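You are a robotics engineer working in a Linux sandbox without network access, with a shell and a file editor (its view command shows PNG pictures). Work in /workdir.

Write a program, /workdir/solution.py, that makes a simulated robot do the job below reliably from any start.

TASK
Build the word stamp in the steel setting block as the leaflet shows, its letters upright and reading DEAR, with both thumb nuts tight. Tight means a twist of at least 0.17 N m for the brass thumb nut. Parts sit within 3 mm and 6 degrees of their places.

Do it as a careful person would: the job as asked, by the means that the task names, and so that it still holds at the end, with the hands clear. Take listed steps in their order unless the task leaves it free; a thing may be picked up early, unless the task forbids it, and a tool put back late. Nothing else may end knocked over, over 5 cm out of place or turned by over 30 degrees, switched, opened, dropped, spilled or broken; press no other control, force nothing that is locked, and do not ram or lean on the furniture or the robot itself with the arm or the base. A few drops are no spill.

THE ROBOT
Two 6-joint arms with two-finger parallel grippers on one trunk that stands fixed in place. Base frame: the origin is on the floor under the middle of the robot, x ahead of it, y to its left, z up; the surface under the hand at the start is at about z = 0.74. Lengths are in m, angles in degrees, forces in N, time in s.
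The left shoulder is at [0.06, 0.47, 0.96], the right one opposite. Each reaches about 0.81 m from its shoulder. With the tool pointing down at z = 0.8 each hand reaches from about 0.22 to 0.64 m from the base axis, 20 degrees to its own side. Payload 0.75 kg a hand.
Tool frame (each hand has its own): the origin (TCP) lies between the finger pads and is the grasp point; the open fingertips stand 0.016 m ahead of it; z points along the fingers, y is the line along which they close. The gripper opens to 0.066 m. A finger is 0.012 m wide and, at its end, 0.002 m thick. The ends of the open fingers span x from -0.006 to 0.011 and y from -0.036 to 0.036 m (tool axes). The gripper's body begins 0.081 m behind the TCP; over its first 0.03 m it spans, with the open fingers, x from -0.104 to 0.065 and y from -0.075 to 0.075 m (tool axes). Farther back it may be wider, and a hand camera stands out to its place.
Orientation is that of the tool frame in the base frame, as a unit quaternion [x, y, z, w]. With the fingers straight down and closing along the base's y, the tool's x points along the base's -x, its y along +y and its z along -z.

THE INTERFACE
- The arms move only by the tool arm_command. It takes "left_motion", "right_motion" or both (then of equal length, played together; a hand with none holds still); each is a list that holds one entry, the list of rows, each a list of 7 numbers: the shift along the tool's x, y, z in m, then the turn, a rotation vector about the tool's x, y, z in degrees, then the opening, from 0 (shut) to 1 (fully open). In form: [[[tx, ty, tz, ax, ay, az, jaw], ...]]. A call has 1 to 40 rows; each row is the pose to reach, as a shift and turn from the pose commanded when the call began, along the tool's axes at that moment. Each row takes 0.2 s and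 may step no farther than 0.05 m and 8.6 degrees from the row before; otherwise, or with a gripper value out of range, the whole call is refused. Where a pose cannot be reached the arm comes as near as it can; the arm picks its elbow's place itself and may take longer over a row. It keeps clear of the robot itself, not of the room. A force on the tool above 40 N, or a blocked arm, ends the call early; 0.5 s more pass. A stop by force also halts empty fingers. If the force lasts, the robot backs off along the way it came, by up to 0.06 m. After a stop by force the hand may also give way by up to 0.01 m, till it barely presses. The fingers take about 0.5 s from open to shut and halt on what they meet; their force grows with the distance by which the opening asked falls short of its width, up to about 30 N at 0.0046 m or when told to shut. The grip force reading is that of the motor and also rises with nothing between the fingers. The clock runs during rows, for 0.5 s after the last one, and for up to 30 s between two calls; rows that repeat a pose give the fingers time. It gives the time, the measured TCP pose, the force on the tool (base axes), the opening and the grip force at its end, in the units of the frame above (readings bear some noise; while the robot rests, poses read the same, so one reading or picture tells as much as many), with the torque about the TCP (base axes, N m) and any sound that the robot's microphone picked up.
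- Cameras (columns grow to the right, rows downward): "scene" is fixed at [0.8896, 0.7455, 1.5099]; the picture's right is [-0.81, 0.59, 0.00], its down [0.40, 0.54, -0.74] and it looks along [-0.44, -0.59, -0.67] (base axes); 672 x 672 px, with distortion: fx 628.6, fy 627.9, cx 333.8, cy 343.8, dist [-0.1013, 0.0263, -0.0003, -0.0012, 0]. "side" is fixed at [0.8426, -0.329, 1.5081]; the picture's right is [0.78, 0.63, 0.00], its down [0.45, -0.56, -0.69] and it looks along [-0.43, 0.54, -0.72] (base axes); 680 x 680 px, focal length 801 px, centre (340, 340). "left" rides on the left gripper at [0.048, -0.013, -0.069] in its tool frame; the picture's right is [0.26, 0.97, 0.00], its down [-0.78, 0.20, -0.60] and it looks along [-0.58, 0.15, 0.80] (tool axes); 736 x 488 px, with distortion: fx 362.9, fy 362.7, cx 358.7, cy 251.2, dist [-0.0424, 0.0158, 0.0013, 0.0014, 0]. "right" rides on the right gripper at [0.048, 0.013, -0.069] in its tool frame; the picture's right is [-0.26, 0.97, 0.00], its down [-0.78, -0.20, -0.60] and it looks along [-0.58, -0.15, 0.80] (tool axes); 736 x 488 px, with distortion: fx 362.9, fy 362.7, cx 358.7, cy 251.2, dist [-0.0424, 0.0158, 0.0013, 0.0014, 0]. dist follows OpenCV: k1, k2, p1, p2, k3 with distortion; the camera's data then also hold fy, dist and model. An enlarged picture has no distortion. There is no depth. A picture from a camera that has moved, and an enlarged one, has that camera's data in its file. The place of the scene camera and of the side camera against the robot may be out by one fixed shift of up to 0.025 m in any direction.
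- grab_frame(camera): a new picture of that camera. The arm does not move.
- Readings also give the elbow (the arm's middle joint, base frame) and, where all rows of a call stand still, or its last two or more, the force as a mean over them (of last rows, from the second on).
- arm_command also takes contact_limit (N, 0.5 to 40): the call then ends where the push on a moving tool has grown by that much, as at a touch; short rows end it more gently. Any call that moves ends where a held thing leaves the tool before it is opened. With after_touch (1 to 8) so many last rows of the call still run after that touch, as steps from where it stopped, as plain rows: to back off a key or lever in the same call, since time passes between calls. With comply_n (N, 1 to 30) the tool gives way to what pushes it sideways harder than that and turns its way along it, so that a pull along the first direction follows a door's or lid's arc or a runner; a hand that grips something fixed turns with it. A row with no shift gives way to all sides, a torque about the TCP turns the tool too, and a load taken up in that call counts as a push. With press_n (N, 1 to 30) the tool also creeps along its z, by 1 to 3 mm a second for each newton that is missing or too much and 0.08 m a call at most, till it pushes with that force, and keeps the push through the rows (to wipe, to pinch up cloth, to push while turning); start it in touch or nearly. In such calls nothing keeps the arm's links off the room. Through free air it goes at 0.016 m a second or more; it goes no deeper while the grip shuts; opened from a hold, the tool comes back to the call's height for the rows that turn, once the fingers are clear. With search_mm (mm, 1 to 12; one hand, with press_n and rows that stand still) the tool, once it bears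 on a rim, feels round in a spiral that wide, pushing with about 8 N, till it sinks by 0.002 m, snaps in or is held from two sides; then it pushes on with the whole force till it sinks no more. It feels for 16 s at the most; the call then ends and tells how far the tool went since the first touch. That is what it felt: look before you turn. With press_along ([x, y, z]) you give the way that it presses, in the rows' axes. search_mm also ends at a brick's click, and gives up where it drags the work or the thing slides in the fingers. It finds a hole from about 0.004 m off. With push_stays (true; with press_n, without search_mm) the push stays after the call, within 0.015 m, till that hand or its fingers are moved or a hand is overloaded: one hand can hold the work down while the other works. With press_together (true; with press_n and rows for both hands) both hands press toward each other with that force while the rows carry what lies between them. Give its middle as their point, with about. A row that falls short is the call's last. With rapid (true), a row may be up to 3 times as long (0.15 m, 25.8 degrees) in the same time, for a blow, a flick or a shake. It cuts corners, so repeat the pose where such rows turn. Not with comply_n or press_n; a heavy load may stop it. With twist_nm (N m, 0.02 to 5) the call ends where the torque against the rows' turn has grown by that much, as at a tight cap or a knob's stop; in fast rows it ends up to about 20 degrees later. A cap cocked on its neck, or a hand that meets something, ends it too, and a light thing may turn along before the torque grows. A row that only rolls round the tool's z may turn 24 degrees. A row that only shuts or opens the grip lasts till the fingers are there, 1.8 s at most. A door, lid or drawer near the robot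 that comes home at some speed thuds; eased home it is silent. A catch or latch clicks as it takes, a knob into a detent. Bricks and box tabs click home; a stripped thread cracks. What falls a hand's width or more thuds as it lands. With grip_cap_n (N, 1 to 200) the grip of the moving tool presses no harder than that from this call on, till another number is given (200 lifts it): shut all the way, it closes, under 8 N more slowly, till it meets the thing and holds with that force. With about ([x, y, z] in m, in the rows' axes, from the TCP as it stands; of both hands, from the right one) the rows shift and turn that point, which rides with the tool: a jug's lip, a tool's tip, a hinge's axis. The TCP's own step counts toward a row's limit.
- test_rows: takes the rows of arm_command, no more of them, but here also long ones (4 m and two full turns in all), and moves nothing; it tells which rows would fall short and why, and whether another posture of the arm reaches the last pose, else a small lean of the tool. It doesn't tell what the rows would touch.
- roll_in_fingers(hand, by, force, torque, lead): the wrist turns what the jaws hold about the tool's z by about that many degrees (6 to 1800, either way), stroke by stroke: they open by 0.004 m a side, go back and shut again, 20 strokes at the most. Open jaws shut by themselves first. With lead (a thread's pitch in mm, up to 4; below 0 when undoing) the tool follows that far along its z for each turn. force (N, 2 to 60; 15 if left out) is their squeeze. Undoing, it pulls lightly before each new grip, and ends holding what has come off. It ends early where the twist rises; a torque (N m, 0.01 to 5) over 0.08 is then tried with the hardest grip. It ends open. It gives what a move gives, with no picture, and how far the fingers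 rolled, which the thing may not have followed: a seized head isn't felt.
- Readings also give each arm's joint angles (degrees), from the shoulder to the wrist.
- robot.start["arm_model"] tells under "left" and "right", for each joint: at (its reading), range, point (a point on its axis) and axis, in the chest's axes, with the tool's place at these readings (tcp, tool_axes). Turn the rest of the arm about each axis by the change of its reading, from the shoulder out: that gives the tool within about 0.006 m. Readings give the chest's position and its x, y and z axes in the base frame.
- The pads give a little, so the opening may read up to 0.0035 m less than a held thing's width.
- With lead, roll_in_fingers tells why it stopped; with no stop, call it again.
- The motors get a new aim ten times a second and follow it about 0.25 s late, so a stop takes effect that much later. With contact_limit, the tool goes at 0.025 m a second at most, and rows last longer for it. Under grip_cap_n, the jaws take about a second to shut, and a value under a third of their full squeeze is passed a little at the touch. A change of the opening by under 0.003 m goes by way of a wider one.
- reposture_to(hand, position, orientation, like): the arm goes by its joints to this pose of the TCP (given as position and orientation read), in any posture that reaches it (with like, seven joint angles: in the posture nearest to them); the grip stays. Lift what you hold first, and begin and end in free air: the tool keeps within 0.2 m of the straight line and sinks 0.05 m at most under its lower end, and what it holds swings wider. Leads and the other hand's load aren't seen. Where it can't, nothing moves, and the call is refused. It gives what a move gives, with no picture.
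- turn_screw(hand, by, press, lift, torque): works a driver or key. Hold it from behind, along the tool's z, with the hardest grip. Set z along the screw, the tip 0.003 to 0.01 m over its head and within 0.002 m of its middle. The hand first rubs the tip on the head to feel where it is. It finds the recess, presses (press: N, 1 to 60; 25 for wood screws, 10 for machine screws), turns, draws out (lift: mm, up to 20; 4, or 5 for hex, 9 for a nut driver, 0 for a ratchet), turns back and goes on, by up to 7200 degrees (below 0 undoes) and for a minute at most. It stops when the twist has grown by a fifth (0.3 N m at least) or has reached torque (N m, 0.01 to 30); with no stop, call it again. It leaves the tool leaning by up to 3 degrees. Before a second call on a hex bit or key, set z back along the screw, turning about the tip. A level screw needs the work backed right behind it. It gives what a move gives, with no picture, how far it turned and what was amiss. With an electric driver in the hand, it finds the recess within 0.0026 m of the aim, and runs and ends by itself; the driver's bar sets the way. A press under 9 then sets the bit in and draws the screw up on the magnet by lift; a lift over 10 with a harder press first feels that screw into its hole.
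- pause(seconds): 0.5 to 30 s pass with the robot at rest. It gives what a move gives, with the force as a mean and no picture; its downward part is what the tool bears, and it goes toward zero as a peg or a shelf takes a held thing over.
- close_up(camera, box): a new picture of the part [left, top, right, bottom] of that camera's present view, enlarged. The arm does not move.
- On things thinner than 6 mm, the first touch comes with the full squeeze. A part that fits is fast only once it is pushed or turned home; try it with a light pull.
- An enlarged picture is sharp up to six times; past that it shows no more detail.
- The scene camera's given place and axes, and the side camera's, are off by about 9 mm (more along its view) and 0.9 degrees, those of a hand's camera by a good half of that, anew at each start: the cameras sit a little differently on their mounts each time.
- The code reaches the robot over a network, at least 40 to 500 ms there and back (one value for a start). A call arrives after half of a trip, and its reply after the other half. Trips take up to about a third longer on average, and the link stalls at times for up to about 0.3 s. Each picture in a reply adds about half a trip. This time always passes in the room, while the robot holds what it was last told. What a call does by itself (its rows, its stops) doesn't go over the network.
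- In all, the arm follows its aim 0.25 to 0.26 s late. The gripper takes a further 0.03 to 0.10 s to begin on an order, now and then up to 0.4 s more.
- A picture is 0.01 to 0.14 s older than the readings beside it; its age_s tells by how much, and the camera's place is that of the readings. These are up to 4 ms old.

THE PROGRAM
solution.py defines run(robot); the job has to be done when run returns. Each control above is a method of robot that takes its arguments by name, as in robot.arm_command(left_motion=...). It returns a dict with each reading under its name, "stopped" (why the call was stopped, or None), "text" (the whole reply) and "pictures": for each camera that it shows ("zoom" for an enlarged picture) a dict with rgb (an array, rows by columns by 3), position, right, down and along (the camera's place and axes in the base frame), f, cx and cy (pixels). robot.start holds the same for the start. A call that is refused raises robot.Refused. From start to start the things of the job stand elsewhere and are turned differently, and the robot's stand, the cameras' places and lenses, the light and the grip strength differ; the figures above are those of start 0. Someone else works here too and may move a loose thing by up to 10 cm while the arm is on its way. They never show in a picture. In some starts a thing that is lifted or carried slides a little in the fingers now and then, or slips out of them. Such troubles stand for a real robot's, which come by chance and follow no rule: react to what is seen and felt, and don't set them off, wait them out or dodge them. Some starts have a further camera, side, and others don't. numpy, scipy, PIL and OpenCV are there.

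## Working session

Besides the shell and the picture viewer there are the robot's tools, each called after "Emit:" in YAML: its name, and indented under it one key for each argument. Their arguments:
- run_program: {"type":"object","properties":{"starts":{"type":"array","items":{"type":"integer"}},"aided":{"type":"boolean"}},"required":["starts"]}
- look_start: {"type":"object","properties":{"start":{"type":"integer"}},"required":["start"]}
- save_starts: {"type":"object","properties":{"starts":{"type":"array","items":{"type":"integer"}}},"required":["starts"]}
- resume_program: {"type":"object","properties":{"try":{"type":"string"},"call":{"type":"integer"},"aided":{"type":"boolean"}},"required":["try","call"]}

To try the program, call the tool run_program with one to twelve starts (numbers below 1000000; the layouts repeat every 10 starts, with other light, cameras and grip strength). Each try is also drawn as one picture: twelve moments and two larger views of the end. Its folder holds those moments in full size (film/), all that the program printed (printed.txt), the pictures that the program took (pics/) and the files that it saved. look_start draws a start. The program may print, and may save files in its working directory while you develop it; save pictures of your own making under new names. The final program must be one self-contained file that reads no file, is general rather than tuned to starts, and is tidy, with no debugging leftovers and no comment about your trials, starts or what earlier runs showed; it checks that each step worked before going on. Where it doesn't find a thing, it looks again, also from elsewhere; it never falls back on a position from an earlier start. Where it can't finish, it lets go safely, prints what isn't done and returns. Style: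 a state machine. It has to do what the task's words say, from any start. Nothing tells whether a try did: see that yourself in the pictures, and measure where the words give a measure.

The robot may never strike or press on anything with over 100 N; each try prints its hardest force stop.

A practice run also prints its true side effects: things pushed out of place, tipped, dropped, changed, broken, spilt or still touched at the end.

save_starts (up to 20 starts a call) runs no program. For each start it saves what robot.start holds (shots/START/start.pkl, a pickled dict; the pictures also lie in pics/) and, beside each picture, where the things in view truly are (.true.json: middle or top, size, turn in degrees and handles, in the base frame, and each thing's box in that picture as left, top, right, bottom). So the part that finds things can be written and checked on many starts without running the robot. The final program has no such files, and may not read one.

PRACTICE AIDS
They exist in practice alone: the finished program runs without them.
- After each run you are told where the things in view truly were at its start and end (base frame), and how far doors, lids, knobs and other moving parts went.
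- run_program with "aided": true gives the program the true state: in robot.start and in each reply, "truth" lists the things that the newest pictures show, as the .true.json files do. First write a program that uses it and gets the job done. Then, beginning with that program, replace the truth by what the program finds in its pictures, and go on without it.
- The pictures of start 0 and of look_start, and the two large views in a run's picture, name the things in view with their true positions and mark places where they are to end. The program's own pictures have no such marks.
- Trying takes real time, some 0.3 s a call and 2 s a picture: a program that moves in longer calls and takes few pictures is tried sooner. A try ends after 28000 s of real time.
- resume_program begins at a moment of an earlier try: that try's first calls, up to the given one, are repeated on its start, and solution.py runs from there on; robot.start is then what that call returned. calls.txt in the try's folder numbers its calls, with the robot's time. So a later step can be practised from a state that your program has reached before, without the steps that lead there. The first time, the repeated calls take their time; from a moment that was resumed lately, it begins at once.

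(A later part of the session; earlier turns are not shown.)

```bash
cd /workdir && cat src/i_skills.py
```

```text
# ---------------------------------------------------------------- skills

PARKING = {'left': hanging((0.27, 0.36, 1.1), -15), 'right': hanging((0.28, -0.34, 1.07), 15)}
HUBS = {'left': (0.35, 0.08), 'right': (0.35, -0.1)}
TOUCH = 7.0
BITE, SNUG, FIRM, TIGHT = 0.1, 0.14, 0.2, 0.27
SPARE_GAP, PRESS = 0.8 * MM, 3 * MM
STANDING, SET_DOWN, DRAGGED = (spread((mm, mm, 0.1), (0.1, 0.1, mm)) for mm in (6, 2.5, 1.5))
IN_FINGERS, ASKEW, ALONG_STUD = spread(2, 5), spread(5, 10), spread((0, 0, 2), 0)


def raised(place, height):
    return shift(z=height) @ place


class Hands:
    """What the arms do with the parts, guided by the hand cameras."""

    def __init__(self, robot, parts):
        self.parts, self.arms = parts, {side: Arm(robot, side) for side in SIDES}
        self.eyes = Eyes(parts, {side: arm.mount for side, arm in self.arms.items()})
        self.gauged, self.parked, self.lost = set(), set(), {}

    @property
    def belief(self):
        for side, arm in self.arms.items():
            if self.eyes.belief.joints.get(side) is not arm.q:
                self.eyes.belief.arm_at(side, arm.q)
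        return self.eyes.belief

    def held(self, side):
        return next((part for part in self.parts if self.belief.support.get(part) == side), None)

    def load(self, side):
        """Points all over what a hand holds, in its tool frame."""
        part = self.held(side)
        return apply(self.belief.between(side, part)[0], part.skin) if part else np.zeros((0, 3))

    def room(self, but=()):
        carried = [part for side in SIDES if self.held(side) for part in self.eyes.riders(self.held(side))]
        return Room(self.belief, self.parts, list(but) + carried)

    def lose(self, part):
        """Notes that a part has to be sought near where it was. One that carries others keeps its last pose."""
        self.lost[part] = self.belief.place(part)[:3, 3]
        if len(self.eyes.riders(part)) == 1:
            self.belief.forget(part)

    # ---- going about

    def path(self, side, tools, start=None):
        path = [self.arms[side].q if start is None else start]
        for tool in tools:
            path += line(SIDES[side], path[-1], self.belief.readings_for(side, tool))
        return path[1:]

    @staticmethod
    def check(side, stopped):
        if stopped:
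            raise Trouble(f'the {side} arm was stopped: {stopped}')

    def go(self, side, *tools):
        self.check(side, self.arms[side].follow(self.path(side, tools)))

    def travel(self, side, goal):
        """Takes the hand up, over and down to goal, as low as the things on the way allow."""
        for other in SIDES:
            if other != side:
                self.park(other)
        self.parked.discard(side)
        self.check(side, self.arms[side].follow(*self.route(side, goal)))

    def route(self, side, goal):
        arm, room, load, start = self.arms[side], self.room(), self.load(side), self.belief.place(side)
        lowest = np.vstack([load, (0, 0, FINGERTIP * MM)])
        floor = CLUTTER_Z + max(-(lowest @ tool[2, :3]).min() for tool in (start, goal))
        for height in floor + np.array([0, 0.025, 0.05, 0.09, 0.15, 0.27]):
            up, over = (raised(tool, max(0.0, height - tool[2, 3])) for tool in (start, goal))
            hub = [pose(tool[:3, :3], (*HUBS[side], tool[2, 3])) for tool in (up, over)]
            for stops in ([over], hub + [over]):
                rise = self.path(side, [up])
                across = self.path(side, stops, rise[-1])
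                if room.passes(side, across, max(arm.opening, arm.jaw), load):
                    return rise, across, self.path(side, [goal], across[-1])
        raise Trouble(f'there is no free way for the {side} hand')

    def park(self, side):
        if side not in self.parked:
            self.check(side, self.arms[side].follow(*self.route(side, PARKING[side])))
            self.parked.add(side)

    def rise(self):
        """Takes both hands straight up, over everything, and then to their parking places."""
        for arm in self.arms.values():
            arm.anchor(joints_for(arm.sign, raised(arm.tool, max(0.0, 1.07 - arm.tool[2, 3]))))
        for side in sorted(SIDES, key=lambda side: -abs(self.arms[side].tool[1, 3])):
            self.arms[side].anchor(joints_for(SIDES[side], PARKING[side]))
            self.parked.add(side)

    def withdraw(self, side):
        """Lifts a hand clear of its work; it opens fully unless it holds a part."""
        arm = self.arms[side]
        self.go(side, raised(self.belief.place(side), 0.05))
        if not self.held(side):
            arm.grip(FULL_OPENING)
        arm.anchor(arm.q)

    def back_off(self, side):
        """Takes a hand out of whatever it was doing; it keeps only a part that it still holds."""
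        arm = self.arms[side]
        if self.held(side) and arm.opening < 12 * MM:
            self.lose(self.held(side))
        if not self.held(side):
            arm.grip(arm.opening + 2 * PICK_GAP)
        self.withdraw(side)

    # ---- looking

    def look(self, side):
        arm = self.arms[side]
        picture = arm.picture()
        self.eyes.show(side, picture, arm.q, arm.opening)
        if not self.held(side) and side not in self.gauged and self.eyes.gauge_fingers():
            self.gauged.add(side)

    def track(self, part, least=0.3):
        """Updates a part from the last picture; if it should show there and doesn't, it is sought farther off."""
        eyes, support = self.eyes, self.belief.support[part]
        if support == TABLE:
            return eyes.track(part, STANDING, least) or eyes.find(part, around(self.belief.place(part)[:, 3], 0.12))
        if support in SIDES:
            return eyes.track(part, IN_FINGERS, least) or eyes.track(part, ASKEW)
        return eyes.confirm(part, least)

    def confirm_all(self, but=()):
        """Sharpens the belief on the resting parts, and follows up loose ones that don't show where they should."""
        for part in self.parts[:-1]:
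            if part not in but and self.belief.knows(part) and self.belief.support[part] not in SIDES:
                if not self.eyes.confirm(part) and self.belief.support[part] == TABLE and self.eyes.in_view(part):
                    self.track(part)

    def sight_anew(self, side, part, least=0.3):
        """Looks at a part and what it rests on; tells whether it still is about where it was believed to be."""
        before, stack = self.belief.place(part), self.belief.stack(part)
        self.look(side)
        if self.held(side):
            self.track(self.held(side))
        self.confirm_all(but=stack)
        if not any([self.track(each, least) for each in stack]):
            self.lose(stack[0])
            raise Trouble(f'the {stack[0]} is not where it was')
        moved = step_of(inv(before) @ self.belief.place(part))
        return np.linalg.norm(moved[:3]) < 0.012 and np.degrees(np.linalg.norm(moved[3:])) < 12

    # ---- fine moves

    def offset(self, key, goal):
        """The shift and turn, in base axes, that take a hand or what it holds to goal."""
        now = self.belief.place(key)
        return goal[:3, 3] - now[:3, 3], rotvec(goal @ inv(now))

    def tool_for(self, side, key, goal):
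        """The tool pose that brings key, the hand or what it holds, to goal."""
        return goal @ self.belief.between(key, side)[0]

    def centre(self, side, key, goal, tolerance):
        """Trims the wrist till key will pass through goal when the shoulder alone lowers the arm."""
        arm = self.arms[side]
        for _ in range(4):
            way, twist = self.offset(key, goal)
            rates = jacobian(arm.sign, arm.q)
            rates[:3] += np.cross(rates[3:].T, self.belief.between(side, key)[0][:3, 3] @ arm.tool[:3, :3].T).T
            change = np.linalg.solve(rates[[0, 1, 2, 5]][:, [1, 3, 4, 5]], np.r_[way, twist[2]])[1:]
            miss = np.linalg.norm(rates[:2, 3:] @ change)
            if (miss < tolerance and abs(np.degrees(change[2])) < 0.45) or way[2] > -2 * MM:
                return
            self.check(side, arm.trim(np.clip(np.degrees(change), -4, 4)))

    def lower(self, side, key, goal, straight_from, beyond=0.0):
        """Lowers key to goal, or beyond it, till it meets something; tells how far over goal it ends."""
        for _ in range(30):
            height = -self.offset(key, goal)[0][2]
            if height + beyond < 0.8 * MM or self.arms[side].push > TOUCH:
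                break
            straight = height < straight_from
            self.check(side, self.arms[side].sink(min(height + beyond, (3.0 if straight else 1.8) * MM), straight))
        return height

    # ---- pick and place

    def reach(self, move):
        """Brings the open fingers round the part; False if it has moved so that a new plan is needed."""
        part, side, hold, arm = move.part, move.side, move.hold, self.arms[move.side]
        self.travel(side, raised(self.belief.place(part) @ hold.tool, 0.06))
        if not self.sight_anew(side, part):
            return False
        self.eyes.map_table()
        arm.jaw = min(hold.width + 2 * PICK_GAP, FULL_OPENING)
        self.go(side, *(raised(self.belief.place(part) @ hold.tool, height) for height in (0.045, 0.02)))
        if not self.sight_anew(side, part):
            self.withdraw(side)
            return False
        goal = self.belief.place(part) @ hold.tool
        self.go(side, raised(goal, 0.006))
        self.centre(side, side, goal, 0.9 * MM)
        self.lower(side, side, goal, 0, beyond=-1.2 * MM)
        if np.abs(self.offset(side, goal)[0]).max() > 4.5 * MM:
            raise Trouble(f'the fingers do not get down to the {part}')
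        return True

    def pinch(self, move):
        arm = self.arms[move.side]
        arm.grip(0)
        if not -4.5 * MM < arm.opening - move.hold.width < 2 * MM:
            raise Trouble(f'the fingers closed to {arm.opening / MM:.1f} mm on the {move.part}')

    def grasp(self, move):
        """Closes the fingers on the part, which from then on goes with the hand."""
        try:
            self.pinch(move)
        except Trouble:
            self.lose(move.part)
            raise
        slid = step_of(self.belief.between(move.side, move.part)[0] @ move.hold.tool) * (1, 0, 1, 0, 1, 0)
        place = pose_of(slid) @ inv(move.hold.tool)
        carry = adjoint(inv(place))
        self.belief.seat(move.part, move.side, place, carry @ spread((0.8, 0.4, 0.8), (1, 1, 0.8)) @ carry.T)

    def check_held(self, move):
        if self.arms[move.side].opening < move.hold.width - 6 * MM:
            self.lose(move.part)
            raise Trouble(f'the {move.part} has left the fingers')

    def goal(self, move):
        return self.belief.place(move.support) @ move.place

    def height(self, move):
        """How far the part is over its goal."""
        return -self.offset(move.part, self.goal(move))[0][2]

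    def over_goal(self, move, height):
        """The tool pose at which the held part is this high over its goal."""
        return self.tool_for(move.side, move.part, raised(self.goal(move), height))

    def let_go(self, move):
        arm = self.arms[move.side]
        arm.relax()
        arm.grip(move.hold.width + 2 * LEAVE_GAP)
        self.withdraw(move.side)

    def set_down(self, move):
        """Stands the held part on its spot of the table; False if that has been taken meanwhile."""
        self.travel(move.side, self.over_goal(move, 0.04))
        self.check_held(move)
        self.look(move.side)
        self.confirm_all()
        self.track(move.part)
        if self.room().gap(apply(self.goal(move), move.part.look.corners)) < 8 * MM:
            return False
        self.go(move.side, self.over_goal(move, 0.004))
        self.lower(move.side, move.part, self.goal(move), np.inf, beyond=4 * MM)
        self.check_held(move)
        place = self.belief.between(TABLE, move.part)[0]
        self.belief.seat(move.part, TABLE, shift(*place[:2, 3]) @ turn('z', yaw_of(place)), SET_DOWN)
        self.let_go(move)
        return True

    def vantage(self, move):
        """A tool pose near the goal from which the held part hides least of what it goes into."""
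        over, room, arm = self.over_goal(move, move.part.mouth + 0.027), self.room(), self.arms[move.side]
        load, options = self.load(move.side), [(0.5, over)]
        for x, y in itertools.product((0, -0.03, 0.03, 0.06), (0, -0.03, 0.03, -0.055, 0.055)):
            way = over[:3, :2] @ (x, y)
            tool = shift(*way[:2]) @ over
            if room.arm_cost(move.side, tool) < 3 and (x == y == 0 or room.passes(
                    move.side, [self.belief.readings_for(move.side, tool)], arm.opening, load)):
                options.append((self.eyes.doubt(move.support, move.side, tool) + 0.002 * np.hypot(x, y), tool))
        return cheapest(options)[0][1]

    def sight_fit(self, move):
        """Looks at the held part and at the little that shows of its seat."""
        self.check_held(move)
        self.look(move.side)
        self.track(move.part)
        for other in self.eyes.riders(self.belief.stack(move.support)[0]):
            self.eyes.confirm(other, least=0.04)

    def insert(self, move, depth, seeks):
        """Lowers the held part into its seat; tells whether it got to within depth of it."""
        part, side = move.part, move.side
        self.go(side, self.over_goal(move, part.mouth + 0.024), self.over_goal(move, part.mouth + 0.009))
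        self.sight_fit(move)
        self.centre(side, part, raised(self.goal(move), part.mouth), 0.7 * MM)
        self.lower(side, part, self.goal(move), part.mouth - 2 * MM, beyond=3 * MM)
        for _ in range(seeks):
            if self.height(move) > depth:
                self.arms[side].seek(-self.belief.place(side)[2, :3])
        self.check_held(move)
        if self.height(move) > depth:
            self.sight_fit(move)
        self.belief.loosen(self.belief.stack(move.support)[0], DRAGGED)
        return self.height(move) < depth

    def draw(self, move, way):
        """Pulls the block along way by the frame in its pocket."""
        side, arm, block = move.side, self.arms[move.side], move.support
        self.pinch(move)
        start = self.belief.place(side)
        tools = [shift(*share * way - PRESS * UP) @ start for share in np.linspace(0, 1.05, 6)]
        stopped = arm.haul(self.path(side, tools))
        gone = (self.belief.place(side) - start)[:2, 3]
        self.belief.nudge(block, shift(*gone) @ self.belief.place(block), SET_DOWN)
        self.check(side, stopped)
        self.let_go(move)

    # ---- screwing

    def sector(self, move):
        return self.room([move.part]).sector(move.side, self.goal(move), move.hold)

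    def astray(self, move):
        """How far (mm) the nut lies from its place between the fingers, along the tool's axes."""
        return (self.belief.between(move.side, move.part)[0] - inv(move.hold.tool))[:3, 3] / MM

    def roll(self, move, level, angle, free, **options):
        """Rolls the hand round the stud to angle, as for a nut this high over its seat; tells why it was stopped."""
        side, arm, nut = move.side, self.arms[move.side], raised(self.goal(move), level)
        angles = np.linspace(arm.aim[5], angle + arm.bias[5], int(abs(angle - arm.aim[5]) / 20) + 2) - arm.bias[5]
        tools = rolled(self.belief, side, nut, move.hold, angles)
        return arm.roll([self.belief.readings_for(side, tool) for tool in tools], free, **options)

    def wind_back(self, move, first, last):
        """Opens the fingers a little and brings them round the nut to where a stroke begins."""
        side, arm, seen = move.side, self.arms[move.side], []
        arm.grip(move.hold.width + 2 * STROKE_GAP)
        for _ in range(6):
            self.check(side, self.roll(move, self.height(move), first, True))
            if abs(self.astray(move)[2]) < 3.5:
                self.look(side)
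                self.confirm_all(but=[move.part])
                seen.append(self.eyes.track(move.part, ALONG_STUD))
                x, y, z = self.astray(move)
                if seen[-1] and -2.2 < x < 3 and abs(y) < 2.5 and abs(z) < 3.5:
                    return
            self.check(side, self.roll(move, self.height(move), first + np.clip(last - first, -50, 50), True))
        if seen and not any(seen):
            self.lose(move.part)
        raise Trouble(f'the fingers do not come to rest round the {move.part}')

    def level(self, move):
        """The height over its seat of a nut that lay just right in the fingers as they are now."""
        return self.height(move) + self.astray(move)[2] * MM

    def stroke(self, move, level, angle, **options):
        """Turns the gripped nut on till the last joint is at angle; tells whether a twist stopped it short."""
        arm = self.arms[move.side]
        before, stopped = arm.q[5], self.roll(move, level, angle, False, **options)
        turns = abs(arm.q[5] - before) / 360
        lower = np.clip(self.height(move) + 0.5 * MM, 0, turns * THREAD_PITCH * MM)
        self.belief.nudge(move.part, raised(self.belief.place(move.part), -lower), spread((0, 0, 0.15 * turns), 0))
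        if np.linalg.norm(self.astray(move)[:2]) > 7 or 'torque' not in (stopped or 'torque'):
            raise Trouble(f'the hand was pushed off the {move.part}')
        return bool(stopped)

    def start_thread(self, move):
        """Turns the held nut on the end of its thread, so that it takes."""
        self.belief.seat(move.part, move.support, raised(move.place, THREAD_LENGTH * MM), move.part.play)
        self.stroke(move, self.level(move) - PRESS, self.sector(move)[1], twist_nm=FIRM)

    def spare(self, move):
        """How far (degrees) the nut can be turned till it is just short of the plate."""
        return 360 * (self.height(move) - SPARE_GAP) / (THREAD_PITCH * MM)

    def run_down(self, move):
        """Spins the nut down till it is just short of the plate."""
        first, last = self.sector(move)
        for _ in range(int(360 * (THREAD_LENGTH / THREAD_PITCH + 4) / abs(last - first)) + 1):
            if self.spare(move) < 60:
                return
            self.wind_back(move, first, last)
            self.pinch(move)
            end = first + np.sign(last - first) * np.clip(self.spare(move), 0, abs(last - first))
            if self.stroke(move, self.level(move) - PRESS, end, twist_nm=FIRM) and self.height(move) < 2 * MM:
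                return
        raise Trouble(f'the {move.part} does not come down')

    def tighten(self, move, twist):
        """Turns the nut on till it takes this twist, or is firm and slips in the pads; tells how far it ran loose.

        The twists are readings, which exceed the true ones by the wrist's friction of about 0.025 N m.
        """
        arm, (first, last), loose = self.arms[move.side], self.sector(move), 0
        for _ in range(int(360 * 3.5 / abs(last - first)) + 1):
            self.wind_back(move, first, last)
            self.pinch(move)
            level, felt, firm_at = self.level(move) - PRESS / 3, [], []
            while abs(last - arm.q[5]) > 6 and np.linalg.norm(self.astray(move)[:2]) < 4.5:
                step = 6 if len(felt) < 2 or max(felt[-2:]) > BITE else 18
                self.stroke(move, level, arm.aim[5] + np.clip(last - arm.aim[5], -step, step))
                felt.append(arm.torque)
                loose += step * (arm.torque < SNUG)
                if arm.torque > FIRM:
                    firm_at.append(self.astray(move)[:2])
                slips = len(firm_at) > 1 and np.linalg.norm(firm_at[-1] - firm_at[0]) > 2
                if arm.torque > twist or len(firm_at) > 5 or slips:
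                    return loose
        raise Trouble(f'the {move.part} does not take a twist of {twist} N m')
```

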